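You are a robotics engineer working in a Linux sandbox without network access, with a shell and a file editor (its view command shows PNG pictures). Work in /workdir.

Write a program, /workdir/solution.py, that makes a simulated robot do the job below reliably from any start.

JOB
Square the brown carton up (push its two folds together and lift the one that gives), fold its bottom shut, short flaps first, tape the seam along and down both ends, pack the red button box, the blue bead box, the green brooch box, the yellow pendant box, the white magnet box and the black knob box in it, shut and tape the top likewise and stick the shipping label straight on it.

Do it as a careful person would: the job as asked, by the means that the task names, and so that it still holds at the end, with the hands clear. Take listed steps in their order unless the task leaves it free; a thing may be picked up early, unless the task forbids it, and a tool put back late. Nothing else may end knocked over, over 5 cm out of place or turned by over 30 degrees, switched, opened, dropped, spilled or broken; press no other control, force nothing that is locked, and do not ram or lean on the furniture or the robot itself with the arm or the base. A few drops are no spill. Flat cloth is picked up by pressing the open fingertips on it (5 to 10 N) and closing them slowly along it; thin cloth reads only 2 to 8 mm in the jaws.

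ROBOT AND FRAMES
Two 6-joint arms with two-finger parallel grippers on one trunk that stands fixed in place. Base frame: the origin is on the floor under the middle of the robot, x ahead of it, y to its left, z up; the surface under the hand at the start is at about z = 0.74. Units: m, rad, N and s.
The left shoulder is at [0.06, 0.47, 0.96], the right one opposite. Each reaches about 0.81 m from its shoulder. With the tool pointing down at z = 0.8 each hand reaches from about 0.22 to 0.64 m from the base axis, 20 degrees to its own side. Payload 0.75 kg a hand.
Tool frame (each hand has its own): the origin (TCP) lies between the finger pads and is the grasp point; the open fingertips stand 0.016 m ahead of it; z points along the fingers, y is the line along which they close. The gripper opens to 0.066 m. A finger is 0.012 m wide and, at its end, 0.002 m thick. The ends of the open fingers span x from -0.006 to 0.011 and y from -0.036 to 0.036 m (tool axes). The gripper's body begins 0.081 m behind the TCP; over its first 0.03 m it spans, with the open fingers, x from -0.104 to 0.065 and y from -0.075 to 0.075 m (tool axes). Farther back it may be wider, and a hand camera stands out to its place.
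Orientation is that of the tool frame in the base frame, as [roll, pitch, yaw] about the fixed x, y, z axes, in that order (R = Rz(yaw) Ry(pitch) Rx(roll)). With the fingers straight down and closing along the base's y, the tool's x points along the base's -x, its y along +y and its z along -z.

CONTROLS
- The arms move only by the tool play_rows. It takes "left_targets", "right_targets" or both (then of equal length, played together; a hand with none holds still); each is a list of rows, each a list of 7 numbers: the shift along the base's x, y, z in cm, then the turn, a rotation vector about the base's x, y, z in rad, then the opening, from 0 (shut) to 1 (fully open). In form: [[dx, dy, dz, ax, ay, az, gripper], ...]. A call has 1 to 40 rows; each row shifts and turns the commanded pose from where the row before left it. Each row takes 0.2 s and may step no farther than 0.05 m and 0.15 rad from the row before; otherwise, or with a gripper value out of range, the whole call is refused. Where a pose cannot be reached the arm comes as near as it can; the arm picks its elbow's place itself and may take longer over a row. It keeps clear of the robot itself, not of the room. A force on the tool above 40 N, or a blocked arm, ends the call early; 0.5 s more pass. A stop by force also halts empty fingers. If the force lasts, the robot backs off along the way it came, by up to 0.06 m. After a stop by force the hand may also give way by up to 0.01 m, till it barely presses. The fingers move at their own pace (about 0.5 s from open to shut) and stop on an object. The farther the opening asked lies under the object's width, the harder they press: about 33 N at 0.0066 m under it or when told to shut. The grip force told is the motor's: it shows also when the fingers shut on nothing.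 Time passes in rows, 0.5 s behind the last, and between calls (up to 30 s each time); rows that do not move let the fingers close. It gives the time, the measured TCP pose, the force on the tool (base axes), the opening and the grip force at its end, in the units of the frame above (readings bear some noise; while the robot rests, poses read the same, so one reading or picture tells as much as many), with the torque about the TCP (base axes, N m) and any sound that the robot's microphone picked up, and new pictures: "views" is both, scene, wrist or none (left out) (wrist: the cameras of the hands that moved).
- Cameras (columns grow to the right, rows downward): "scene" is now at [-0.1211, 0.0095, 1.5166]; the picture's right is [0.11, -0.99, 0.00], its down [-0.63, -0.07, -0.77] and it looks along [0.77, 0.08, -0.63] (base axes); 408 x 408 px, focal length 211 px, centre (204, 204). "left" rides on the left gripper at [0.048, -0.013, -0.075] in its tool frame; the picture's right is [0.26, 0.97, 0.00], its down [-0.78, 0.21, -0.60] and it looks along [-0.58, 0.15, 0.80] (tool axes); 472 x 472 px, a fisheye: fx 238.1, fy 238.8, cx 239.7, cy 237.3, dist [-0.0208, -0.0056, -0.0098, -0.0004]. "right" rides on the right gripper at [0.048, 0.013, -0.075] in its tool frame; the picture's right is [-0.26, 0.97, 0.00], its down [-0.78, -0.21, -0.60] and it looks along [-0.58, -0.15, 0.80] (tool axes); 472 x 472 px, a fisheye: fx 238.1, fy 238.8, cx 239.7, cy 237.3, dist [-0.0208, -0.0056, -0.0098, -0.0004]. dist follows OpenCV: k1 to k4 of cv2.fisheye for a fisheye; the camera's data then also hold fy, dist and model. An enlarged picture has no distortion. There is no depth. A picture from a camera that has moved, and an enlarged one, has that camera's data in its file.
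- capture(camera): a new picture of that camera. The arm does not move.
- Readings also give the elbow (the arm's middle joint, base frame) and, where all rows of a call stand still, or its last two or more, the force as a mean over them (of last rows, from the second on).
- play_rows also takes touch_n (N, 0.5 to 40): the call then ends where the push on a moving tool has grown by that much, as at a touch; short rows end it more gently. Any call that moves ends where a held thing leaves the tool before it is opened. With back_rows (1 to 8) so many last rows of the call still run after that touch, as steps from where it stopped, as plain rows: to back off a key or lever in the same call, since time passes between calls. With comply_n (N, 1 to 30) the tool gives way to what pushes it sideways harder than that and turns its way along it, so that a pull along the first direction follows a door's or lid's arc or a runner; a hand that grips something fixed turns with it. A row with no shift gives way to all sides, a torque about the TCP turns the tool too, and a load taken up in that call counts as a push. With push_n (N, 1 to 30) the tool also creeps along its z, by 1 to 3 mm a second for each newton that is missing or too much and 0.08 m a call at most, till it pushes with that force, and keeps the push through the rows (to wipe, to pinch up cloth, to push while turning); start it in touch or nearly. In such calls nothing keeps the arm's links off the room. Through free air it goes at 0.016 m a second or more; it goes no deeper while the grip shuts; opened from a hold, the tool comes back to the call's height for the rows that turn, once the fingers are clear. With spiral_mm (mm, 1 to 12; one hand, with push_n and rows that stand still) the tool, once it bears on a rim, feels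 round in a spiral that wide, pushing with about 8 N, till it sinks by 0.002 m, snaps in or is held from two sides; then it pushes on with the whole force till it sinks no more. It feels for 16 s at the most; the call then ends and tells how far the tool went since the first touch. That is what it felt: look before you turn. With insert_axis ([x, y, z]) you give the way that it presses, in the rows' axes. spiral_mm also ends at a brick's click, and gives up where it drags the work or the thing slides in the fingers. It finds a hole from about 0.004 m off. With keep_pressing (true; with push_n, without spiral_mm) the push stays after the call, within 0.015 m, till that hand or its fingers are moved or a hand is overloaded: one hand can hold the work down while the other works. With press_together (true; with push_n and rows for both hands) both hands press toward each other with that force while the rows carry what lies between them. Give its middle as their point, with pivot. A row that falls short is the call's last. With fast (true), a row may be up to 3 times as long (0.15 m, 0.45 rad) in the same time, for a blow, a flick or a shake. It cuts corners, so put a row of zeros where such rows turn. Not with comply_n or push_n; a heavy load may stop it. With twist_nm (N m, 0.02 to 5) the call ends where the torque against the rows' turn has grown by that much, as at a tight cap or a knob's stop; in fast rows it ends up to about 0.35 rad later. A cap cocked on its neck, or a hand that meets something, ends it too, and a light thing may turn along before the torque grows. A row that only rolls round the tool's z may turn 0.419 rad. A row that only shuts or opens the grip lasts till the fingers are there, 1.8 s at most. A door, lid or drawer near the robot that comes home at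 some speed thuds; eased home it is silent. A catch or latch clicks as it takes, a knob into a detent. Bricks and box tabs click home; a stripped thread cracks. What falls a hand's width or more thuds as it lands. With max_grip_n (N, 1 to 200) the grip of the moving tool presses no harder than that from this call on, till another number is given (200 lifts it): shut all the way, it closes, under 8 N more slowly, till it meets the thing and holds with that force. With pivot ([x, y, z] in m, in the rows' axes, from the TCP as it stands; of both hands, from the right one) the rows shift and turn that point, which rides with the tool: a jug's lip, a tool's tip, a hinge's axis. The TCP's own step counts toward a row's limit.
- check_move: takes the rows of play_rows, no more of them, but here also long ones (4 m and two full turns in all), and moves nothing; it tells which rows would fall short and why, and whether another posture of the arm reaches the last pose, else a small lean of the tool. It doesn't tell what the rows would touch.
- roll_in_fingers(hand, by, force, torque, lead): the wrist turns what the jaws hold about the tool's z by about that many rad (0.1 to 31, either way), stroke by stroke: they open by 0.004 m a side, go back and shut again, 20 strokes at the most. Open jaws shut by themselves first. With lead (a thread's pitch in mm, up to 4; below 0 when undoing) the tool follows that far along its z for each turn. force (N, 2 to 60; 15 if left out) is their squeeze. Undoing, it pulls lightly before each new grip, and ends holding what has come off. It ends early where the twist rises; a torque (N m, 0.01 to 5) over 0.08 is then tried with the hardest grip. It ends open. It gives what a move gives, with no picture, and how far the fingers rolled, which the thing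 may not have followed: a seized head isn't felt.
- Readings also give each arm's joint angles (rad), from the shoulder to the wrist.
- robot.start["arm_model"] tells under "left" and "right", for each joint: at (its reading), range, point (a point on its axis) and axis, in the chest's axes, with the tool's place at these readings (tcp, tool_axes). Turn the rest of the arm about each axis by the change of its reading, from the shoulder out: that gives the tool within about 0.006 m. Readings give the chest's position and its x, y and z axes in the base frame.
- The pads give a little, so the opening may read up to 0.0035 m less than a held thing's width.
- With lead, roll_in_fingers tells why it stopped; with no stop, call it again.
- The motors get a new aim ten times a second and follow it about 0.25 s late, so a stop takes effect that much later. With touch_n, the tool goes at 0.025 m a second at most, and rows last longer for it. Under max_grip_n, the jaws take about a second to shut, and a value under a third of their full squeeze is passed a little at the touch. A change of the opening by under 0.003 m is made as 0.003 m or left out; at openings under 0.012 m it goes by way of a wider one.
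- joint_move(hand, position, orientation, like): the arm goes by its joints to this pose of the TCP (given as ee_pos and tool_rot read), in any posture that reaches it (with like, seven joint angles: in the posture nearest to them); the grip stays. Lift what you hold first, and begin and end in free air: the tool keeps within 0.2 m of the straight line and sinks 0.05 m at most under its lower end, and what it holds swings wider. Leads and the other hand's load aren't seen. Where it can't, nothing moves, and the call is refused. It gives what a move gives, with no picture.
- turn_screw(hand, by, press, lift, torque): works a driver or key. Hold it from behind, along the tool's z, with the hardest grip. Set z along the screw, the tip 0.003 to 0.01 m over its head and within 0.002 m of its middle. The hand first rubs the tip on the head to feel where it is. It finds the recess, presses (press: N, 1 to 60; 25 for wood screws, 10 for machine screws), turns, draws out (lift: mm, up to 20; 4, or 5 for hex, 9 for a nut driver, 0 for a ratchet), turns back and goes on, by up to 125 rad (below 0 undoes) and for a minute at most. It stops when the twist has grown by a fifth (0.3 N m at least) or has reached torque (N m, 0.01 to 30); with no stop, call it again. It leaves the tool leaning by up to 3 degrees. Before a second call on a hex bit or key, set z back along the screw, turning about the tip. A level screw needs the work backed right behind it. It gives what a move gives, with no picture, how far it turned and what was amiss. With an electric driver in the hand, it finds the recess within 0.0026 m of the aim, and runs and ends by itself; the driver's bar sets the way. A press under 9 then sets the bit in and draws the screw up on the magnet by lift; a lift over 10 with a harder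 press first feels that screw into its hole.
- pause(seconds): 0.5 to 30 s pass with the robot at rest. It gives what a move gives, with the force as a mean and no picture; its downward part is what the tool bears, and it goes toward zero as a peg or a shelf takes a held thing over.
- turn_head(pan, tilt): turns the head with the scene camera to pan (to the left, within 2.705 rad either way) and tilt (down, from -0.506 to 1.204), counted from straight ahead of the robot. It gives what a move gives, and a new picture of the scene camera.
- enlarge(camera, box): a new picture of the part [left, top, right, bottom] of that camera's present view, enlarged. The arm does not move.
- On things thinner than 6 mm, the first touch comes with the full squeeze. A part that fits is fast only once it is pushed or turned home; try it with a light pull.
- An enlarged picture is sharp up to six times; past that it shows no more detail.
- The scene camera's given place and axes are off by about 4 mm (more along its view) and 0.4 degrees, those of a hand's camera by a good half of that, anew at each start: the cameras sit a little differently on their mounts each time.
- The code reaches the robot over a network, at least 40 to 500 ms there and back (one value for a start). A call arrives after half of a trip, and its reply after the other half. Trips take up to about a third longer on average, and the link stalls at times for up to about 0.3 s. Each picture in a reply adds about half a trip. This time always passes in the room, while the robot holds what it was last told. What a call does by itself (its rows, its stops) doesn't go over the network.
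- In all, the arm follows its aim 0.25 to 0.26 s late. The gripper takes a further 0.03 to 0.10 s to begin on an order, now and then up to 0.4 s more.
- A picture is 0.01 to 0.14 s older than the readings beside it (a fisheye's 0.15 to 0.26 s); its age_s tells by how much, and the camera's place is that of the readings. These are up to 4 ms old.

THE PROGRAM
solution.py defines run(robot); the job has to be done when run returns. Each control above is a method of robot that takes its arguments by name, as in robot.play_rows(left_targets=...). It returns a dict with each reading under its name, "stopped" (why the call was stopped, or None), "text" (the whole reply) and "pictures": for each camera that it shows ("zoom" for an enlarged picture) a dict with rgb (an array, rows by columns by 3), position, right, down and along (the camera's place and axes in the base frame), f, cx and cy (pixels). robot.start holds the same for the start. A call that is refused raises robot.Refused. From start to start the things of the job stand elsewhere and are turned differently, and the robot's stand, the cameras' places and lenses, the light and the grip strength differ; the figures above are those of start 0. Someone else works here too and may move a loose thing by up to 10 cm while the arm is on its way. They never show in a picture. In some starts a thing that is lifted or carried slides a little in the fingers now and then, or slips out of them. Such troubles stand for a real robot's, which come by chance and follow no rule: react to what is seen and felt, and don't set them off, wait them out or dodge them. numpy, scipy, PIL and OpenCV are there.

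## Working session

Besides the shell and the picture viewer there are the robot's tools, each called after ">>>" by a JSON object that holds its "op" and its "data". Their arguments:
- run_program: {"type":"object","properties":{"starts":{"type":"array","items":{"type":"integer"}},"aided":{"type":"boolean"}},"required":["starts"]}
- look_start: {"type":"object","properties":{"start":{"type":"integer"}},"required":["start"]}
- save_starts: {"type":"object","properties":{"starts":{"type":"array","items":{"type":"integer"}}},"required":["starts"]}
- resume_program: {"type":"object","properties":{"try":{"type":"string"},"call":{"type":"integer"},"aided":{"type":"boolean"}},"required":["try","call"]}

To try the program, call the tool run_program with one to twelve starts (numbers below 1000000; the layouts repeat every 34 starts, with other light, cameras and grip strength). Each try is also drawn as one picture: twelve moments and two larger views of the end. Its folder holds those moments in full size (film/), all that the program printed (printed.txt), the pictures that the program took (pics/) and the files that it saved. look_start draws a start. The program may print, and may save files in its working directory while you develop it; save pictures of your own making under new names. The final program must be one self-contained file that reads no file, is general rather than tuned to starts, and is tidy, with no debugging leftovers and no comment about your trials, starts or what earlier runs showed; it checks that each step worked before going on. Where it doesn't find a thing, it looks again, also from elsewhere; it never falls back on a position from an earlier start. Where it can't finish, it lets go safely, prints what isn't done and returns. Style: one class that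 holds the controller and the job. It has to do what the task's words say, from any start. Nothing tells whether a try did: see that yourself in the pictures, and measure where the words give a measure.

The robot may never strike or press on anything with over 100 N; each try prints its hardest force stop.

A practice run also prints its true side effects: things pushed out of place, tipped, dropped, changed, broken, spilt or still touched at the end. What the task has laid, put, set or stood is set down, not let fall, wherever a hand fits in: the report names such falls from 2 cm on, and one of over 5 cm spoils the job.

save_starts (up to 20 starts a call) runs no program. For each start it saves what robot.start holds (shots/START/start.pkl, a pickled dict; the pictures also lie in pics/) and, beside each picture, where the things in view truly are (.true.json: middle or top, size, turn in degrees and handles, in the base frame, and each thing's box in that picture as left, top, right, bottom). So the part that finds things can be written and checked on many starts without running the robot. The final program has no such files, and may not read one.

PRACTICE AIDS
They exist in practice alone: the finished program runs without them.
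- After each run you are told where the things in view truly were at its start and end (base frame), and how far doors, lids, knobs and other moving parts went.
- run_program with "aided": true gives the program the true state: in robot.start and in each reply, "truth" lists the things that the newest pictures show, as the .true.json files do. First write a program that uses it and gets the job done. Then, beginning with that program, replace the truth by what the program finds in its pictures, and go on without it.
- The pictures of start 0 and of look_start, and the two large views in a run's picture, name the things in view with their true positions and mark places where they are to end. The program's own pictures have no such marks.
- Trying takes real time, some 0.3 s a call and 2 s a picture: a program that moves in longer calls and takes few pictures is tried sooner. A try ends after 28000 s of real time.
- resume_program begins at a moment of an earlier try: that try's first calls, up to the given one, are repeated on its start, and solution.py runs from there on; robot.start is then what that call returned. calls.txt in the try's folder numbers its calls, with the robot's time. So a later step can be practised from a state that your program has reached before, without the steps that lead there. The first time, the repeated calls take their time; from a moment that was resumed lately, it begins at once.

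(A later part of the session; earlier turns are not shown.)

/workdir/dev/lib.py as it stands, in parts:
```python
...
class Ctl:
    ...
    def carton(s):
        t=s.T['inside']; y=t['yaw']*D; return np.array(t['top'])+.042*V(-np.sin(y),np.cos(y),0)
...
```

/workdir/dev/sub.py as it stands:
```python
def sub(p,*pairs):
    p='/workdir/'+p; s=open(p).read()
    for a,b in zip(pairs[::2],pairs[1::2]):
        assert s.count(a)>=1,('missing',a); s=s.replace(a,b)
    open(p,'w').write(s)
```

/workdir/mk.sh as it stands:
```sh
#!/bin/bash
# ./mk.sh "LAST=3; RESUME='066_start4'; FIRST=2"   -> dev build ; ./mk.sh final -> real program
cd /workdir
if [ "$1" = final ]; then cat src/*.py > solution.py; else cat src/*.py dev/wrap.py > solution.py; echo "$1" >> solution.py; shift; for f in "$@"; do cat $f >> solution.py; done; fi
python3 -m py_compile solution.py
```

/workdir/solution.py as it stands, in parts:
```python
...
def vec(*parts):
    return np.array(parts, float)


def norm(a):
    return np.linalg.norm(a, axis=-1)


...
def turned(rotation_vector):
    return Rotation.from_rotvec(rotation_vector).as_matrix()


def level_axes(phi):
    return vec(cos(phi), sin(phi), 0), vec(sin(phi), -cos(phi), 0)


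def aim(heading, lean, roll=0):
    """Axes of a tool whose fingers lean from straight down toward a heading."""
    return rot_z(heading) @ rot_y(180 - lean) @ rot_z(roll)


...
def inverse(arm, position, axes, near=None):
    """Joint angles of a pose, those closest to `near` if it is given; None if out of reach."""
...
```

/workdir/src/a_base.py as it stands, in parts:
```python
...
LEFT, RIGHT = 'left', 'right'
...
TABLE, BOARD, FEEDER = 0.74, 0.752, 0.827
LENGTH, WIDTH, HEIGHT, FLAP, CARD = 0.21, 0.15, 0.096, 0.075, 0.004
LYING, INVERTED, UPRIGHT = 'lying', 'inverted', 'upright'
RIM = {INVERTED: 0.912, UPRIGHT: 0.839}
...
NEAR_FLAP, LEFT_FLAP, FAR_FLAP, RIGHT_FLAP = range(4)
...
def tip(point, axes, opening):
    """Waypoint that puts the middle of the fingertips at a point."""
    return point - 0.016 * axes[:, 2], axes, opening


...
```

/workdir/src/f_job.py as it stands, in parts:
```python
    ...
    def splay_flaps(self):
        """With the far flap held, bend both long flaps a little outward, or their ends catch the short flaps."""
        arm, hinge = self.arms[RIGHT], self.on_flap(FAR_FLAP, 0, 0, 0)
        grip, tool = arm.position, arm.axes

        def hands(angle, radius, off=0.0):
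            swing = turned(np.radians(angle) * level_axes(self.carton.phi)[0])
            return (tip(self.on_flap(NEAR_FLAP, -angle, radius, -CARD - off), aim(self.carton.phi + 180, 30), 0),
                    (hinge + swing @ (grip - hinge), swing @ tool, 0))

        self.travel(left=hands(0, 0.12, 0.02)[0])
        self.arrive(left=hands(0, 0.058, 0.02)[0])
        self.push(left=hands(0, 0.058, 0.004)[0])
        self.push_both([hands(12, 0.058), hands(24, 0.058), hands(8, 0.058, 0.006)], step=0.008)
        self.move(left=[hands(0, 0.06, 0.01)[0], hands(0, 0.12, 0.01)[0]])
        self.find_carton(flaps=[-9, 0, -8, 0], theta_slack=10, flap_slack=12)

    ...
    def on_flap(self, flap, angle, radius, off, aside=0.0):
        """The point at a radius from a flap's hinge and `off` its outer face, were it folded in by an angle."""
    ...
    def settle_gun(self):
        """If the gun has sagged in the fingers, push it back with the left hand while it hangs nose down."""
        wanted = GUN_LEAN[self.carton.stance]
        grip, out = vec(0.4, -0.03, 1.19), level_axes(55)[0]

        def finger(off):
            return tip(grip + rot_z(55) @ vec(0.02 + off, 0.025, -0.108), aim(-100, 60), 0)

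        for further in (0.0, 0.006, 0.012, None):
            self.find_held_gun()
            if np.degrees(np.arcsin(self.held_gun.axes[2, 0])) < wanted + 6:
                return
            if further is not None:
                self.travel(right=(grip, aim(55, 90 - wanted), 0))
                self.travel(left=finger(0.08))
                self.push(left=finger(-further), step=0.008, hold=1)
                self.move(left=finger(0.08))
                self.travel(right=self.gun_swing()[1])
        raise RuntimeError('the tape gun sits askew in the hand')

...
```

```bash
cd /workdir && cat src/b_calib.py; cat dev/wrap.py; cat dev/mock2.py; cat dev/x1.py dev/sub.py dev/lg.py dev/dv.py
```

```text
# ---------------------------------------------------------------- cameras

def as_view(picture):
    """A picture with its camera: the axes' columns are the picture's right, down and along."""
    return SimpleNamespace(
        rgb=np.ascontiguousarray(picture['rgb']), position=np.array(picture['position']),
        axes=np.c_[picture['right'], picture['down'], picture['along']],
        focal=vec(picture['f'], picture.get('fy', picture['f'])),
        centre=vec(picture['cx'], picture['cy']) - 0.5,
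        fisheye=picture['dist'] if picture.get('model') == 'fisheye' else None)


def project(view, points):
    """Pixel places of points, and whether the picture covers them."""
    local = (points - view.position) @ view.axes
    if view.fisheye is None:
        flat = local[..., :2] / np.maximum(local[..., 2:], 1e-6)
    else:
        radius = norm(local[..., :2])[..., None] + 1e-12
        angle = np.arctan2(radius, local[..., 2:])
        flat = local[..., :2] / radius * angle * np.polyval([*view.fisheye[::-1], 1], angle ** 2)
    pixels = view.centre + view.focal * flat
    inside = (pixels > 1).all(-1) & (pixels < np.array(view.rgb.shape[1::-1]) - 2).all(-1)
    return pixels, inside & (local[..., 2] > 0.55 * norm(local))


# ---------------------------------------------------------------- calibration
# The errors sought are the scene camera's shift and turn and, for each arm, six joint offsets,
# the shift of its shoulder and the shift and turn of its camera. They are found by making the
# hand cameras agree with the scene camera on where the marks on the table and its things lie.

ERROR_SPREAD = np.r_[[0.005] * 3, [0.007] * 3, np.tile(np.r_[
    [0.015, 0.01, 0.01, 0.04, 0.02, 0.02], [0.004, 0.004, 0.0015], [0.002] * 3, [0.004] * 3], 2)]
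ARM_ERRORS = {LEFT: slice(6, 21), RIGHT: slice(21, 36)}
# Hand poses that spread the joints widely: x, the left y, the right y, z, heading, lean and roll.
SURVEY_POSES = [(0.29, 0.21, -0.11, 0.93, -120, -20, -90), (0.46, 0.18, -0.18, 0.93, -20, -20, -80),
                (0.49, 0.33, -0.12, 0.93, -90, 50, 140), (0.37, 0.36, -0.26, 0.97, -50, 60, 140),
                (0.30, 0.20, -0.12, 0.94, -80, 40, -100), (0.44, 0.25, -0.15, 0.95, -150, 50, -100),
                (0.49, 0.24, -0.14, 0.95, 50, 60, -140), (0.46, 0.21, -0.09, 0.94, 10, 60, -130)]
MAP_STEP, MAP_CORNER, MAP_SHAPE, PATCH = 0.00125, vec(0.68, 0.6), (352, 960), 14


def true_scene_view(view, errors):
    return changed(view, position=view.position + errors[:3], axes=turned(errors[3:6]) @ view.axes)


def true_hand_view(view, errors):
    """The view's `arm` and `q` are the arm as drawn and its joint angles as read."""
    own = errors[ARM_ERRORS[view.hand]]
    (read, read_axes), (position, axes) = forward(view.arm, view.q), forward(view.arm, view.q + own[:6])
    return changed(view, position=position + own[6:9] + axes @ ((view.position - read) @ read_axes + own[9:12]),
                   axes=axes @ turned(own[12:15]) @ read_axes.T @ view.axes)


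def map_points(cells, level):
    return np.concatenate([MAP_CORNER - MAP_STEP * cells, np.full((*cells.shape[:-1], 1), level)], -1)


def top_down(view, level):
    """The fine texture of a view laid on a level map, and where the view covers that map steeply."""
    points = map_points(4 * np.indices(np.array(MAP_SHAPE) // 4).transpose(1, 2, 0) + 1.5, level)
    pixels, inside = project(view, points)
    inside &= norm(points - view.position) < 2.2 * (view.position[2] - level)
    pixels, inside = (cv2.resize(part.astype(np.float32), MAP_SHAPE[::-1]) for part in (pixels, inside))
    image = cv2.remap(view.rgb, pixels, None, cv2.INTER_LINEAR).astype(np.float32)
    return cv2.GaussianBlur(image, (0, 0), 1.3) - cv2.blur(cv2.blur(image, (19, 19)), (19, 19)), inside == 1


def patch_shift(window, patch):
    """How far a patch lies from the middle of a window, or None if it isn't clearly there."""
    score = cv2.matchTemplate(window, patch, cv2.TM_CCOEFF_NORMED)
    a, b = np.unravel_index(score.argmax(), score.shape)
    if score[a, b] < 0.72 or min(a, b) == 0 or max(a, b) == len(score) - 1:
        return None
    before, after = vec(score[a - 1, b], score[a, b - 1]), vec(score[a + 1, b], score[a, b + 1])
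    sharpness = 2 * score[a, b] - before - after
    if sharpness.min() < 0.01:
        return None
    return vec(a, b) - len(score) // 2 + (after - before) / (2 * sharpness)


def match_marks(tiles, hand_views, errors, reach):
    """Marks as rays of the scene camera with their levels, and their sightings by the hands."""
    rays, levels, sightings = [], [], []
    for level, count in ((0.746, 700), (BOARD + 2 * BOX_HALF[2], 200), (FEEDER, 200)):
        mosaic, covered = np.zeros((*MAP_SHAPE, 3), np.float32), np.zeros(MAP_SHAPE, np.uint8)
        for tile in tiles:
            image, inside = top_down(true_scene_view(tile, errors), level)
            inside = cv2.erode(inside.astype(np.uint8), np.ones((9, 9))) > 0
            mosaic[inside], covered[inside] = image[inside], 1
        covered = cv2.erode(np.pad(covered[1:-1, 1:-1], 1), np.ones((2 * PATCH + 3,) * 2))
        marks = cv2.goodFeaturesToTrack(mosaic.mean(2), count, 0.0005, 12, mask=covered, blockSize=11)
        marks = marks[:, 0, ::-1].astype(int)
        for j, view in enumerate(true_hand_view(view, errors) for view in hand_views):
            image, inside = top_down(view, level)
            image = np.pad(image, ((reach, reach), (reach, reach), (0, 0)))
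            for i, (r, c) in enumerate(marks - PATCH):
                if inside[r + PATCH, c + PATCH]:
                    size, span = 2 * PATCH + 1, 2 * (PATCH + reach) + 1
                    shift = patch_shift(image[r:r + span, c:c + span], mosaic[r:r + size, c:c + size])
                    if shift is not None:
                        ray = (map_points(marks[i] + shift, level) - view.position) @ view.axes
                        sightings.append((len(rays) + i, j, *ray))
        rays += list((map_points(marks, level) - tiles[0].position - errors[:3]) @ turned(errors[3:6]))
        levels += [level] * len(marks)
    return np.array(rays), np.array(levels), np.array(sightings).reshape(-1, 5)


def adjust_errors(tiles, hand_views, errors, reach, tolerances):
    """Robust least squares over the errors and the marks' heights; also counts each view's good marks."""
    rays, levels, sightings = match_marks(tiles, hand_views, errors, reach)
    mark, seen_in = sightings[:, :2].astype(int).T
    heights, low = levels.copy(), levels < BOARD

    def misses(errors, heights):
        views = [true_hand_view(view, errors) for view in hand_views]
        hand_rays = np.einsum('nij,nj->ni', np.array([view.axes for view in views])[seen_in], sightings[:, 2:])
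        hits = [origin + ray * ((heights[mark] - origin[..., 2]) / ray[:, 2])[:, None] for origin, ray in (
            (np.array([view.position for view in views])[seen_in], hand_rays),
            (tiles[0].position + errors[:3], rays[mark] @ turned(errors[3:6]).T))]
        return (hits[0] - hits[1])[:, :2]

    for tolerance in tolerances:
        # A low mark lies either on the table or on a board or the flat carton, 12 mm higher.
        expected = levels + low * 0.0058 * np.tanh((heights - levels) / 0.002)
        height_spread = np.where(low, 1.5 * tolerance, 0.002)
        miss = misses(errors, heights)
        by_error = np.stack([(misses(errors + 1e-5 * e, heights) - miss) / 1e-5 for e in np.eye(len(errors))], -1)
        by_height = (misses(errors, heights + 1e-5) - miss) / 1e-5
        weight = ((1 + (norm(miss) / tolerance) ** 2) * max(0.0015, tolerance / 2)) ** -2
        cross = np.zeros((len(levels), len(errors)))
        np.add.at(cross, mark, np.einsum('n,nij,ni->nj', weight, by_error, by_height))
        firmness = np.bincount(mark, weight * norm(by_height) ** 2, len(levels)) + height_spread ** -2
        pull = (np.bincount(mark, weight * (by_height * miss).sum(1), len(levels))
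                + (heights - expected) / height_spread ** 2)
        normal = (np.einsum('n,nij,nik->jk', weight, by_error, by_error) + np.diag(ERROR_SPREAD ** -2)
                  - cross.T @ (cross / firmness[:, None]))
        step = -np.linalg.solve(normal, np.einsum('n,nij,ni->j', weight, by_error, miss)
                                + errors / ERROR_SPREAD ** 2 - cross.T @ (pull / firmness))
        errors, heights = errors + step, heights - (pull + cross @ step) / firmness
    good = norm(misses(errors, heights)) < 0.002
    return errors, np.bincount(seen_in[good], minlength=len(hand_views))


def find_errors(tiles, hand_views):
    """Match far and wide till the errors settle, then closely."""
    errors = np.zeros(len(ERROR_SPREAD))
    for _ in range(6):
        before = errors
        errors, marks = adjust_errors(tiles, hand_views, errors, 20, (0.02, 0.012, 0.008, 0.005, 0.003))
        if np.abs(errors - before).max() < 0.012 and np.median(marks.reshape(-1, 2), 0).min() > 20:
            break
    return adjust_errors(tiles, hand_views, errors, 6, (0.004, 0.003, 0.002, 0.0015, 0.0015))




# ================================================================ dev wrapper
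import os, pickle, sys, time, faulthandler, traceback
np.set_printoptions(precision=3, suppress=True, linewidth=160)
MOCK = os.getcwd().startswith('/tmp/mock')
def mm(a): return np.round(np.asarray(a) * 1000).astype(int)
def caller():
    f = sys._getframe(2); skip = ('play', 'move', 'push', 'move_both', 'push_both', 'arrive', 'travel', 'grip', 'withdraw', 'roll', '<lambda>', 'approach_carton', 'approach', 'find_carton', 'note')
    first = f.f_code.co_name
    while f.f_code.co_name in skip: first = f.f_code.co_name; f = f.f_back
    return f'{f.f_code.co_name}:{f.f_lineno}/{first}'


_adjust = adjust_errors
def adjust_errors(tiles, views, errors, reach, tol):
    e, m = _adjust(tiles, views, errors, reach, tol)
    if reach < 10:
        pickle.dump((tiles, views, e), open('cal.pkl', 'wb')); print('t0 MARKS', m[::2], m[1::2], file=open('marks.txt', 'a'))
        if FORCE_CAL: m = m + 99
    return e, m


class Dev(CartonPacker):
    def __init__(s, robot):
        s.count = 0; s.T = {}; s.data = []; s.ims = []; s.log = open('log.txt', 'w'); s.stance = LYING
        class Spy:
            Refused = robot.Refused; start = robot.start
            def __getattr__(_, n):
                def call(**k):
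                    r = getattr(robot, n)(**k); s.count += 1
                    for t in r.get('truth') or []:
                        if r.get('pictures'): s.T[t['name'].replace('brown carton ', '')] = {**t, 't': s.reading['time_s'], 'n': s.count}
                    return r
                return call
        super().__init__(Spy())

    def say(s, *a, loud=False):
        line = f"t{s.reading['time_s']:.0f} " + ' '.join(map(str, a)); print(line, file=s.log, flush=True)
        if loud: print(line)

    def play(s, paths, touching=(), **k):
        goal = {h: forward(s.arms[h], p[-1][0]) for h, p in paths.items()}
        try: super().play(paths, touching, **k)
        finally:
            r = s.reading; o = [caller()]
            for h in paths:
                p, R = s.pose(h); o.append(f"{h[0]}{mm(p)} e{mm(p - goal[h][0])} F{np.round(r[h + '_ft_force']).astype(int)}" + (f" w{s.width(h) * 1000:.1f}" if s.arms[h].opening < .99 else ''))
            if s.held_gun and RIGHT in paths and s.carton.stance != LYING: o.append(f'roller{mm(s.roller_place())} q5 {s.joints(RIGHT)[4]:.2f}')
            o += [l[:70] for l in r['text'].split('\n') if 'heard' in l]
            s.say(*o)
            if r['stopped']: s.say('STOP', o[0], r['stopped'][:150], loud=True)

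    def true_carton(s, c):
        T = {n: t for n, t in s.T.items() if 'wall' in n or 'flap' in n or n == 'brown carton'}
        if MOCK or not T: return c
        last = max(t['n'] for t in T.values()); now = {n: t for n, t in T.items() if t['n'] == last}
        wall = max((t for n, t in T.items() if 'wall' in n), key=lambda x: x['n'])
        theta = 180 - wall['now'] if 'back' in wall['name'] else wall['now']; b = wall['axis'][2]
        stance = LYING if abs(b) < .5 else INVERTED if b > 0 else UPRIGHT
        if wall['n'] != last: stance = c.stance
        sides = ('back', 'left', 'front', 'right') if stance == UPRIGHT else ('front', 'left', 'back', 'right')
        names = ['brown carton' if n == 'front' else n + ' wall' for n in sides] + [f'{n} {e} flap' for e in (('top', 'bottom') if stance == UPRIGHT else ('bottom', 'top')) for n in sides]
        m = SimpleNamespace(stance=stance, centre=np.zeros(3), phi=0, theta=180 - theta if stance == UPRIGHT else theta, flaps=[now[n]['now'] if n in now else f for n, f in zip(names[4:8], c.flaps)], seen=[n in now for n in names[4:8]])
        A, B = [], []
        for n, (ce, ax, h) in zip(names, carton_blocks(m)):
            if n in now:
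                if 'flap' in n: A.append(ce - h[1] * ax[:, 1]); B.append(now[n]['pivot'])
                if 'flap' not in n or n in names[4:8] or stance == LYING: A.append(ce); B.append(now[n]['centre'])
        A, B = np.array(A), np.array(B)
        if len(A) < 3: return changed(c, tilt=-1, age=99)
        za, zb = A[:, 0] + 1j * A[:, 1], B[:, 0] + 1j * B[:, 1]
        phi = np.degrees(np.angle(np.vdot(za - za.mean(), zb - zb.mean()))); d = B - A @ rot_z(phi).T; centre = d.mean(0) * vec(1, 1, 0)
        return changed(m, centre=centre, phi=c.phi + wrap(phi - c.phi), tilt=mm(np.abs(d - centre).max(0)), age=s.reading['time_s'] - max(t['t'] for t in T.values()))

    def true_thing(s, name, period):
        t = s.T[name]; return SimpleNamespace(centre=np.array(t['centre']), phi=wrap(t['yaw'] + (90 if 'label' in name else 0), period), tilt=t['tilt'])

    def true_held(s):
        t = s.T['red tape gun']; p, R = s.pose(RIGHT); a = (np.array(t['centre']) - p) @ R; d = a - (np.array(t['handles'][0]) - p) @ R
        beta = np.degrees(np.arctan2(d[2], d[0])); return SimpleNamespace(origin=a, axes=rot_y(-beta) @ np.diag([1., -1, -1]), beta=beta, twist=np.degrees(np.arcsin(d[1] / norm(d))) + 10.25)

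    def note(s, kind, views, prior, truth, **more):
        if MOCK: return
        body = {h: arm_blocks(a, s.joints(h), s.width(h) / .066, a.load) for h, a in s.arms.items()}
        s.data.append(dict(kind=kind, tag=caller(), t=s.reading['time_s'], prior=prior, truth=truth, body=body, poses={h: s.pose(h) for h in SIDE}, boxes=dict(s.boxes), carton=s.carton,
                           views=[changed(v, rgb=cv2.imencode('.jpg', v.rgb, [cv2.IMWRITE_JPEG_QUALITY, 98, cv2.IMWRITE_JPEG_SAMPLING_FACTOR, cv2.IMWRITE_JPEG_SAMPLING_FACTOR_444])[1]) for v in views], **more))

    @staticmethod
    def show(c): return f"{c.stance[:3]} {mm(c.centre[:2])} phi{c.phi:.0f} th{c.theta:.0f} f{np.round(c.flaps).astype(int)}" + (f' tilt{c.tilt} age{c.age:.0f}' if hasattr(c, 'tilt') else '')

    def state(s): return {k: v for k, v in vars(s).items() if k not in ('robot', 'reading', 'data', 'ims', 'log')}


class Aided(Dev):
    def find_carton(s, slack=0.02, theta_slack=0, flap_slack=0, **expected):
        prior = changed(s.carton, **expected); v = s.scene_view(prior.centre + .82 * UP, .25); s.carton = s.true_carton(prior)
        s.note('carton', [v], prior, s.carton, slack=(slack, theta_slack, flap_slack)); s.say('  LOOK', caller(), s.show(s.carton), 'off', mm(s.carton.centre - prior.centre)[:2])
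        if s.carton.stance != prior.stance: raise RuntimeError('stance ' + s.show(s.carton))

    def survey(s):
        vs = [s.scene_view(vec(0.46, y, TABLE), 0.2) for y in (0.5, .3, -0.25, -0.45)]
        s.boxes = {n: s.true_thing(n, 90) for n in BOXES}; s.label = s.true_thing('shipping label', 180)
        if 'red tape gun' not in s.T: s.hand_view(RIGHT)
        s.gun = s.true_thing('red tape gun', 360) if 'red tape gun' in s.T else changed(s.label, centre=s.label.centre + rot_z(s.label.phi) @ vec(.004, .146, -.046))
        s.note('survey', vs, None, dict(s.boxes, gun=s.gun, label=s.label))
        s.carton = SimpleNamespace(stance=LYING, centre=vec(.44, .02, 0), phi=90, theta=2, flaps=[0] * 4)
        if MOCK: s.carton = s.robot.start['carton']
        s.find_carton(slack=.15)

    def approach(s, hand, waypoint, find):
        for _ in range(3):
            before = waypoint(); s.travel(**{hand: before}); find(hand)
            if norm(waypoint()[0] - before[0]) < 0.012: return
            s.say('MOVED', caller(), mm(waypoint()[0] - before[0]), loud=True)

    def thing(s, name, prior, period, hand):
        vs = [s.scene_view(prior.centre, .18)] + ([s.hand_view(hand)] if hand else []); t = s.true_thing(name, period) if name in s.T else prior
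        s.note(name, vs, prior, t); s.say('  LOOK', name, mm(t.centre), f'{t.phi:.0f}', 'off', mm(t.centre - prior.centre)); return t
    def find_box(s, name, hand=None): s.boxes[name] = s.thing(name, s.boxes[name], 90, hand)
    def find_gun(s, hand=None): s.gun = s.thing('red tape gun', s.gun, 360, hand)
    def find_label(s, hand=None): s.label = s.thing('shipping label', s.label, 180, hand)
    def find_held_gun(s):
        if MOCK:
            s.sagged = not getattr(s, 'sagged', 0) and 'settle' in caller(); s.note_held_gun(changed(s.held_gun, axes=rot_y(-47 if s.sagged else -GUN_LEAN[s.carton.stance]) @ np.diag([1., -1, -1]))); return
        p, R = s.pose(RIGHT); vs = [s.scene_view(p + R @ s.held_gun.origin, .19), s.hand_view(RIGHT)]; t = s.true_held()
        s.note('held', vs, s.held_gun, t); s.say('  HELD', mm(t.origin), f'beta {t.beta:.1f} twist {t.twist:.1f} was', mm(s.held_gun.origin)); s.note_held_gun(t)
    def tape_is_on(s):
        s.note('tape', [s.scene_view(s.on_top(0, 0, -.02), .16)], s.carton, s.carton); return MOCK or min(s.carton.flaps[::2]) > 85
    def check_label(s):
        s.find_carton(); v = s.scene_view(s.on_top(0, 0, -.02), .16); t = s.true_thing('shipping label', 180); s.note('stuck', [v], s.carton, t)
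        s.say('LABEL', mm((t.centre - s.on_top(0, 0, 0)) @ np.c_[(*level_axes(s.carton.phi), UP)]), wrap(t.phi - s.carton.phi, 180), t.tilt, loud=True)


def run(robot):
    faulthandler.dump_traceback_later(LIMIT, exit=True, file=open('hang.txt', 'w'))
    s = globals()[CLASS](robot); t0 = time.time(); k = 0
    if RESUME: vars(s).update(pickle.load(open(f'/workdir/runs/{RESUME}/state{FIRST}.pkl', 'rb')))
    for t in s.T.values(): t.setdefault('n', -1)
    try:
        for k, action in list(enumerate(a for _, actions in s.steps() for a in actions))[FIRST:LAST]:
            pickle.dump(s.state(), open(f'state{k}.pkl', 'wb')); s.say('==', k, action.__name__, f'real {time.time() - t0:.0f}')
            s.attempt(action, tries=TRIES)
        pickle.dump(s.state(), open(f'state{k + 1}.pkl', 'wb')); s.say('END', s.show(s.true_carton(s.carton)), f'real {time.time() - t0:.0f}', loud=True)
    except Exception as e:
        s.say('FAILED', k, repr(e)[:200], [f'{f.name}:{f.lineno}' for f in traceback.extract_tb(e.__traceback__)][2:6], s.carton and s.show(s.true_carton(s.carton)), loud=True)
        if MOCK: print('FAILED', k, repr(e)[:200], [f'{f.name}:{f.lineno}' for f in traceback.extract_tb(e.__traceback__)][2:], file=sys.stderr)
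        elif s.carton: s.note('fail', [s.scene_view(s.carton.centre + .85 * UP, .3)], None, None)
    finally:
        faulthandler.cancel_dump_traceback_later(); pickle.dump(s.data, open('data.pkl', 'wb'))


FORCE_CAL = False
LIMIT, CLASS, RESUME, FIRST, LAST, TRIES = 3000, 'Aided', None, 0, 99, 1
"""dry run: python3 dev/mock2.py START...  (perfect tracking; warns of near collisions, singular wrists, long reach)"""
import sys,os,io,contextlib,pickle,json,numpy as np
from scipy.spatial.transform import Rotation as Rot
os.makedirs(f'/tmp/mock{os.getpid()}',exist_ok=True); os.chdir(f'/tmp/mock{os.getpid()}')
sys.path.insert(0,'/workdir'); import solution as S
from solution import *
class Robot:
    class Refused(Exception): pass
    def __init__(s,start):
        st=pickle.load(open(f'/workdir/shots/{start}/start.pkl','rb')); s.pics=st['pictures']
        s.truth=[t for c in ('scene','left','right') for t in json.load(open(f'/workdir/shots/{start}/pics/000_{c}.true.json'))['things']]
        s.q={h:np.array(st[h+'_joint angles'])[[0,1,3,4,5,6]] for h in SIDE}; s.w={h:.066 for h in SIDE}; s.t=0; s.n=0; s.pic=0
        s.arm={h:SimpleNamespace(side=k,shoulder=vec(.06,.47*k,.96)) for h,k in SIDE.items()}; s.start=s.reply()
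        t=[t for t in s.truth if 'inside' in t['name']][0]; u,v=level_axes(t['yaw']+180)
        s.start['carton']=SimpleNamespace(stance=LYING,centre=vec(*t['top'][:2],0)+.042*v-.075*u,phi=t['yaw']+180,theta=2,flaps=[0]*4)
    def reply(s):
        s.n+=1; r={'stopped':None,'text':'heard: rip','time_s':s.t,'truth':s.truth,'pictures':{**s.pics,'zoom':s.pics['scene']}}
        for h in SIDE:
            p,R=forward(s.arm[h],s.q[h]); r.update({h+'_ee_pos':p,h+'_tool_rot':Rot.from_matrix(R).as_euler('xyz'),h+'_ft_force':np.zeros(3),h+'_grip_width':s.w[h],h+'_grasp_force':0.,h+'_joint angles':np.insert(s.q[h],2,0)})
        return r
    def __getattr__(s,n):
        s.pic+=n in('enlarge','capture'); return lambda **k: s.reply()
W={}
def warn(kind,tag,val,start):
    k=(tag,kind); W.setdefault(k,{}); W[k][start]=min(val,W[k].get(start,9))
class Mocked(Aided):
    def calibrate(s):
        S.adjust_errors=lambda *a:(np.zeros(36),np.full(16,99)); super().calibrate()
    def play(s,paths,touching=(),**k):
        tag=S.caller(); n=max(map(len,paths.values())); things=s.obstacles(); nc=len(things)
        c=s.carton; s.carton=None; things=s.obstacles(); s.carton=c
        for i in range(n):
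            for h,p in paths.items():
                q,g=p[i]; step=np.abs(q-R.q[h]).max(); R.q[h]=q; R.w[h]=g*.066 if g else .051 if 'box' in tag else .022 if 'gun' in tag or h==RIGHT and s.held_gun else .003
                if q[4]<.25: warn('q5 '+h,tag,q[4],START)
                if step>.7: warn('-jstep '+h,tag,-step,START)
                m=np.minimum(q-JOINT_LOW,JOINT_HIGH-q)
                if m.min()<.08: warn(f'limit{m.argmin()} '+h,tag,m.min(),START)
                d=norm(linkage(s.arms[h],q)[3]-s.arms[h].shoulder)
                if d>.582: warn('-reach '+h,tag,-d,START)
            if i%2 and i<n-1: continue
            B={h:arm_blocks(s.arms[h],R.q[h],R.w[h]/.066,s.arms[h].load) for h in SIDE}
            g=clearance(skin(B[LEFT]),B[RIGHT])
            if g<.015: warn('arms',tag,g,START)
            for h in paths:
                body=skin(B[h][:5]+B[h][-1:]); g=clearance(body,things)
                if g<.012: warn('things '+h,tag,g,START)
                if c and 'travel' in tag or 'aside' in tag or 'approach' in tag:
                    g=clearance(skin(B[h]),s.obstacles())
                    if g<.01: warn('travel '+h,tag,g,START)
        R.t+=.6+.2*n; CartonPacker.play(s,paths,touching,**k)
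S.Mocked=Mocked; S.CLASS='Mocked'
for START in sys.argv[1:]:
    R=Robot(START)
    with contextlib.redirect_stdout(io.StringIO()): run(R)
    print(START,round(R.t),'s',R.n,'calls',R.pic,'pics',end='; ')
print()
for k,v in W.items(): print(*k,' '.join(f'{a}:{b:.3f}' for a,b in sorted(v.items(),key=lambda x:x[1])[:5]),f'({len(v)})')
class X(Aided):
    def peek(s, *a):
        s.note('peek', [s.scene_view(s.carton.centre + .9 * UP, .24)], None, None); s.say(*a, s.show(s.true_carton(s.carton)), loud=True)
    def play(s, paths, touching=(), **k):
        t = s.reading['time_s']; n = max(map(len, paths.values()))
        if PEEK[0] < t < PEEK[1]:
            for i in range(0, n, PEEK[2]):
                super().play({h: p[i:i + PEEK[2]] for h, p in paths.items()}, touching, **k); s.peek(caller())
        else: super().play(paths, touching, **k)
def sub(p,*pairs):
    p='/workdir/'+p; s=open(p).read()
    for a,b in zip(pairs[::2],pairs[1::2]):
        assert s.count(a)>=1,('missing',a); s=s.replace(a,b)
    open(p,'w').write(s)
"""python3 dev/lg.py RUN [t0 t1]: odd lines only, or all lines in a time span"""
import sys,re,numpy as np
for l in open(f'/workdir/runs/{sys.argv[1]}/log.txt'):
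    t=int(l.split()[0][1:]); l=re.sub(r'\[ +','[',re.sub(r' +',' ',l.rstrip()))
    if len(sys.argv)>2:
        if int(sys.argv[2])<=t<=int(sys.argv[3]): print(l[:170])
        continue
    nums=lambda k:[np.linalg.norm([float(x) for x in m.split()]) for m in re.findall(k+r'\[([-\d ]+)\]',l)] or [0]
    free=not re.search('/(push|roll|grip)',l)
    if max(nums(' F'))>(19 if free else 26) or max(nums(' e'))>(9 if free else 31 if 'roll' in l else 21) or max(nums('off '))>14 or re.search('STOP|FAIL|MOVED|LABEL|END|RETRY|thud',l): print(l[:170])
"""python3 dev/dv.py RUN [indices...] -> v.png of data.pkl views; no indices lists them"""
import sys,pickle,cv2,numpy as np
d=pickle.load(open(f'/workdir/runs/{sys.argv[1]}/data.pkl','rb'))
if len(sys.argv)<3: print(' | '.join(f"{i} {e['kind'][:6]} {e['tag'].split(':')[0]}" for i,e in enumerate(d))); sys.exit()
ims=[cv2.resize(cv2.imdecode(v.rgb,1)[...,::-1],(408,408)) for i in sys.argv[2:] for v in d[int(i)]['views']]
n=min(len(ims),4) if len(ims) not in (5,6,9) else 3
while len(ims)%n: ims.append(ims[0]*0)
cv2.imwrite('/workdir/v.png',np.vstack([np.hstack(ims[i:i+n]) for i in range(0,len(ims),n)]))
```

```bash
cd /workdir && python3 - <<'E'
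import sys; sys.path.insert(0,'dev')
from sub import sub
sub('src/f_job.py',"grip, out = vec(0.4, -0.03, 1.19), level_axes(55)[0]","grip = vec(0.4, -0.03, 1.19)","vec(0.02 + off, 0.025, -0.108)","vec(0.02 + off, -0.024, -0.108)")
E
./mk.sh "LAST=99" && cat > /tmp/t1.py <<'E'
import sys; sys.path.insert(0,'/workdir')
from solution import *
arm=SimpleNamespace(side=-1,shoulder=vec(.06,-.47,.96))
for spot in (vec(.385,.02,0),vec(.41,.02,0),vec(.41,.06,0),vec(.385,-.02,0)):
    tool=aim(90,30); hinge=spot+vec(.073,0,.912); grip=hinge+vec(0.002,-.04,.0455)
    for a in (0,8,12,16,24):
        sw=turned(np.radians(a)*vec(0,1,0)); p=hinge+sw@(grip-hinge); R=sw@tool
        q=inverse(arm,p,R); print(spot,a,None if q is None else q.round(2), norm(p-.2*R[:,2]-arm.shoulder).round(3))
E
python3 /tmp/t1.py; ls runs | tail -15
```

```text
[0.385 0.02  0.   ] 0 [ 0.72  0.67  0.99  0.42  1.15 -0.96] 0.558
[0.385 0.02  0.   ] 8 [ 0.68  0.79  0.79  0.5   1.34 -0.91] 0.58
[0.385 0.02  0.   ] 12 [ 0.67  0.86  0.65  0.53  1.45 -0.87] 0.59
[0.385 0.02  0.   ] 16 [ 0.65  0.97  0.47  0.57  1.57 -0.8 ] 0.6
[0.385 0.02  0.   ] 24 None 0.62
[0.41 0.02 0.  ] 0 [ 0.69  0.76  0.82  0.42  1.23 -0.96] 0.576
[0.41 0.02 0.  ] 8 [ 0.66  0.94  0.51  0.49  1.47 -0.87] 0.599
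[0.41 0.02 0.  ] 12 None 0.609
[0.41 0.02 0.  ] 16 None 0.62
[0.41 0.02 0.  ] 24 None 0.64
[0.41 0.06 0.  ] 0 [ 0.74  0.97  0.43  0.38  1.38 -0.83] 0.602
[0.41 0.06 0.  ] 8 None 0.623
[0.41 0.06 0.  ] 12 None 0.633
[0.41 0.06 0.  ] 16 None 0.643
[0.41 0.06 0.  ] 24 None 0.662
[ 0.385 -0.02   0.   ] 0 [ 0.66  0.56  1.18  0.46  1.1  -1.06] 0.534
[ 0.385 -0.02   0.   ] 8 [ 0.62  0.67  1.01  0.52  1.28 -1.01] 0.556
[ 0.385 -0.02   0.   ] 12 [ 0.61  0.72  0.91  0.55  1.38 -0.98] 0.567
[ 0.385 -0.02   0.   ] 16 [ 0.59  0.79  0.81  0.58  1.47 -0.94] 0.578
[ 0.385 -0.02   0.   ] 24 [ 0.57  0.96  0.52  0.66  1.67 -0.82] 0.598
068_start4
069_start4
070_start4
071_start4
072_start4
073_start0
073_start13
073_start15
073_start18
073_start19
073_start6
074_start0
074_start15
074_start19
074_start6
```

```bash
cd /workdir && grep -n "== 3" runs/074_start15/log.txt; sed -n '/== 3/,$p' runs/074_start15/log.txt | cut -c1-200; for r in 074_start19 073_start0 073_start13 073_start18 072_start4 070_start4; do echo $r; grep -E "LOOK (stand_up|crease_left)" runs/$r/log.txt | cut -c1-200; done
```

```text
40:t134 == 3 stand_up real 167
t134 == 3 stand_up real 167
t140 stand_up:763/approach_carton r[282 -49 926] e[0 2 0] F[ 0 -6  3] w40.0
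t140   LOOK stand_up:763/approach_carton lyi [437  31] phi90 th85 f[0 0 0 0] tilt[1 1 1] age0 off [0 0]
t142 stand_up:764/arrive r[298 -46 894] e[ 2 -2 -2] F[-2 -5  4] w40.0
t143 stand_up:764/arrive r[296 -42 895] e[0 1 0] F[ 0  1 -4] w40.0
t145 stand_up:765/arrive r[343 -19 895] e[ 0 -3  0] F[-1 -5  4] w40.0
t146 stand_up:765/arrive r[342 -14 894] e[-1  1 -1] F[-1 -6  4] w40.0
t148 pinch_card:782/grip r[343 -17 895] e[ 0 -1 -1] F[ 0  6 -1] w2.5
t154 stand_up:775/move r[465 -29 980] e[ 1 -2 -1] F[-9 -8 -4] w2.5
t155 stand_up:776/push r[468 -26 969] e[ 3  0 10] F[ 6  3 16] w2.5
t155   LOOK stand_up:777/stand_up inv [381  21] phi90 th84 f[0 0 0 0] tilt[1 0 3] age0 off [-7  1]
t155 == 4 fold_flaps real 188
t158 crease_left_flap:808/travel l[ 407  180 1039] e[ 1 -1  0] F[-7  1 -1]
t159 crease_left_flap:809/arrive l[405 172 981] e[-1  1  0] F[1 1 3]
t165 crease_left_flap:810/push l[390  93 918] e[3 2 7] F[-4 11 12]
t167 crease_left_flap:812/move l[ 405  141 1046] e[0 0 2] F[-1 -2 -4]
t167   LOOK crease_left_flap:813/crease_left_flap inv [381  15] phi89 th90 f[0 3 1 0] tilt[1 1 4] age0 off [0 2]
t167 FAILED 4 RuntimeError('the left flap does not fold') ['fold_flaps:823', 'crease_left_flap:815'] inv [381  15] phi89 th90 f[0 3 1 0] tilt[1 1 4] age0
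074_start19
t160   LOOK stand_up:763/approach_carton lyi [450  27] phi90 th84 f[0 0 0 0] tilt[1 1 1] age0 off [0 0]
t172   LOOK stand_up:777/stand_up inv [384  19] phi89 th84 f[0 0 0 0] tilt[1 0 2] age0 off [-1 -1]
t184   LOOK crease_left_flap:813/crease_left_flap inv [384  13] phi90 th88 f[ 0 58 -1  0] tilt[0 1 1] age0 off [0 1]
073_start0
t230   LOOK stand_up:764/approach_carton lyi [456  62] phi88 th85 f[0 0 0 0] tilt[1 1 1] age0 off [0 0]
t242   LOOK stand_up:778/stand_up inv [398  33] phi90 th84 f[0 0 2 0] tilt[0 0 1] age0 off [-2  0]
t254   LOOK crease_left_flap:814/crease_left_flap inv [398  21] phi91 th92 f[ 0 55  1  0] tilt[0 1 1] age0 off [ 0 -3]
073_start13
073_start18
072_start4
t171   LOOK crease_left_flap:813/crease_left_flap inv [403  13] phi91 th90 f[ 0 56  0  0] tilt[1 1 2] age0 off [-2 -1]
t537   LOOK crease_left_flap:813/crease_left_flap upr [338  21] phi91 th91 f[-13  55   0   0] tilt[1 0 1] age0 off [-1 -1]
070_start4
t170   LOOK crease_left_flap:813/crease_left_flap inv [403  13] phi91 th90 f[ 0 56  0  0] tilt[1 1 2] age0 off [-2 -1]
```

```bash
cd /workdir && python3 - <<'E'
import sys; sys.path.insert(0,'dev')
from sub import sub
sub('src/f_job.py','''        """With the far flap held, bend both long flaps a little outward, or their ends catch the short flaps."""
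        arm, hinge = self.arms[RIGHT], self.on_flap(FAR_FLAP, 0, 0, 0)
        grip, tool = arm.position, arm.axes

        def hands(angle, radius, off=0.0):
            swing = turned(np.radians(angle) * level_axes(self.carton.phi)[0])
            return (tip(self.on_flap(NEAR_FLAP, -angle, radius, -CARD - off), aim(self.carton.phi + 180, 30), 0),
                    (hinge + swing @ (grip - hinge), swing @ tool, 0))
''','''        """With the far flap held, bend both long flaps a little outward, or their ends catch the short flaps.

        The carton rocks toward the robot meanwhile, which keeps the far flap within reach."""
        u, grip, tool = level_axes(self.carton.phi)[0], self.arms[RIGHT].position, self.arms[RIGHT].axes
        hinge, foot = self.on_flap(FAR_FLAP, 0, 0, 0), self.on_flap(NEAR_FLAP, 0, TABLE - RIM[INVERTED], 0)

        def hands(angle, radius, off=0.0):
            swing, rock = turned(np.radians(angle) * u), turned(np.radians(-0.6 * angle) * u)
            finger, held = (foot + rock @ (point - foot) for point in (
                self.on_flap(NEAR_FLAP, -angle, radius, -CARD - off), hinge + swing @ (grip - hinge)))
            return tip(finger, aim(self.carton.phi + 180, 30), 0), (held, rock @ swing @ tool, 0)
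''')
E
./mk.sh "LAST=99" && timeout 550 python3 dev/mock2.py 19 0 15 2>&1 | cut -c1-170; grep -l MOVED runs/07*/log.txt; grep -h "off \[" runs/07[34]*/log.txt | awk '{print}' | python3 -c "
import sys,re
for l in sys.stdin:
    m=re.search(r'off \[([-\d ]+)\]',l); v=[int(x) for x in m.group(1).split()]
    if max(map(abs,v))>20 and 'survey' not in l: print(l[:160].rstrip())"
```

```text
19 676 s 389 calls 92 pics; 0 664 s 382 calls 90 pics; 15 674 s 390 calls 93 pics; 
park:628/travel -reach right 19:-0.596 0:-0.589 15:-0.584 (3)
slide_flat:687/approach_carton -reach right 19:-0.583 (1)
settle_gun:978/push arms 19:0.000 0:0.000 15:0.000 (3)
settle_gun:979/move arms 19:0.000 0:0.000 15:0.000 (3)
lay_tape:1045/roll q5 right 19:0.142 15:0.146 0:0.176 (3)
lay_tape:1046/move q5 right 19:0.196 15:0.200 0:0.230 (3)
hold_top:1022/push arms 15:0.010 19:0.010 0:0.010 (3)
lay_tape:1050/arrive arms 15:0.014 19:0.014 0:0.014 (3)
lay_tape:1051/roll arms 15:0.011 19:0.011 0:0.011 (3)
lay_tape:1052/roll arms 19:0.010 15:0.010 0:0.010 (3)
fetch_gun:953/arrive things right 19:0.011 0:0.011 15:0.011 (3)
fetch_gun:954/grip things right 19:0.011 0:0.011 15:0.011 (3)
return_gun:999/withdraw things right 19:0.006 0:0.006 15:0.006 (3)
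stick_label:1208/withdraw things right 0:0.012 (1)
stick_label:1209/move things right 0:0.012 (1)
runs/070_start4/log.txt
runs/072_start4/log.txt
t165   LOOK slide_flat:674/approach_carton lyi [483 112] phi75 th2 f[0 0 0 0] tilt[1 1 1] age0 off [43 92]
t76   LOOK slide_flat:674/approach_carton lyi [410 -10] phi108 th2 f[0 0 0 0] tilt[1 1 1] age0 off [-30 -30]
t89   LOOK slide_flat:674/approach_carton lyi [402 122] phi76 th2 f[0 0 0 0] tilt[1 1 1] age0 off [-38 102]
t81   LOOK slide_flat:674/approach_carton lyi [417 -92] phi111 th2 f[0 0 0 0] tilt[1 1 1] age0 off [ -23 -112]
t89   LOOK slide_flat:674/approach_carton lyi [455  76] phi103 th2 f[0 0 0 0] tilt[1 1 1] age0 off [15 56]
t81   LOOK slide_flat:677/approach_carton lyi [483 112] phi75 th2 f[0 0 0 0] tilt[1 1 1] age0 off [43 92]
t88   LOOK slide_flat:677/approach_carton lyi [402 122] phi76 th2 f[0 0 0 0] tilt[1 1 1] age0 off [-38 102]
t88   LOOK slide_flat:677/approach_carton lyi [455  76] phi103 th2 f[0 0 0 0] tilt[1 1 1] age0 off [15 56]
t116   LOOK square_up:753/square_up lyi [455 -65] phi91 th90 f[0 0 0 0] tilt[1 0 1] age0 off [  0 -70]
```

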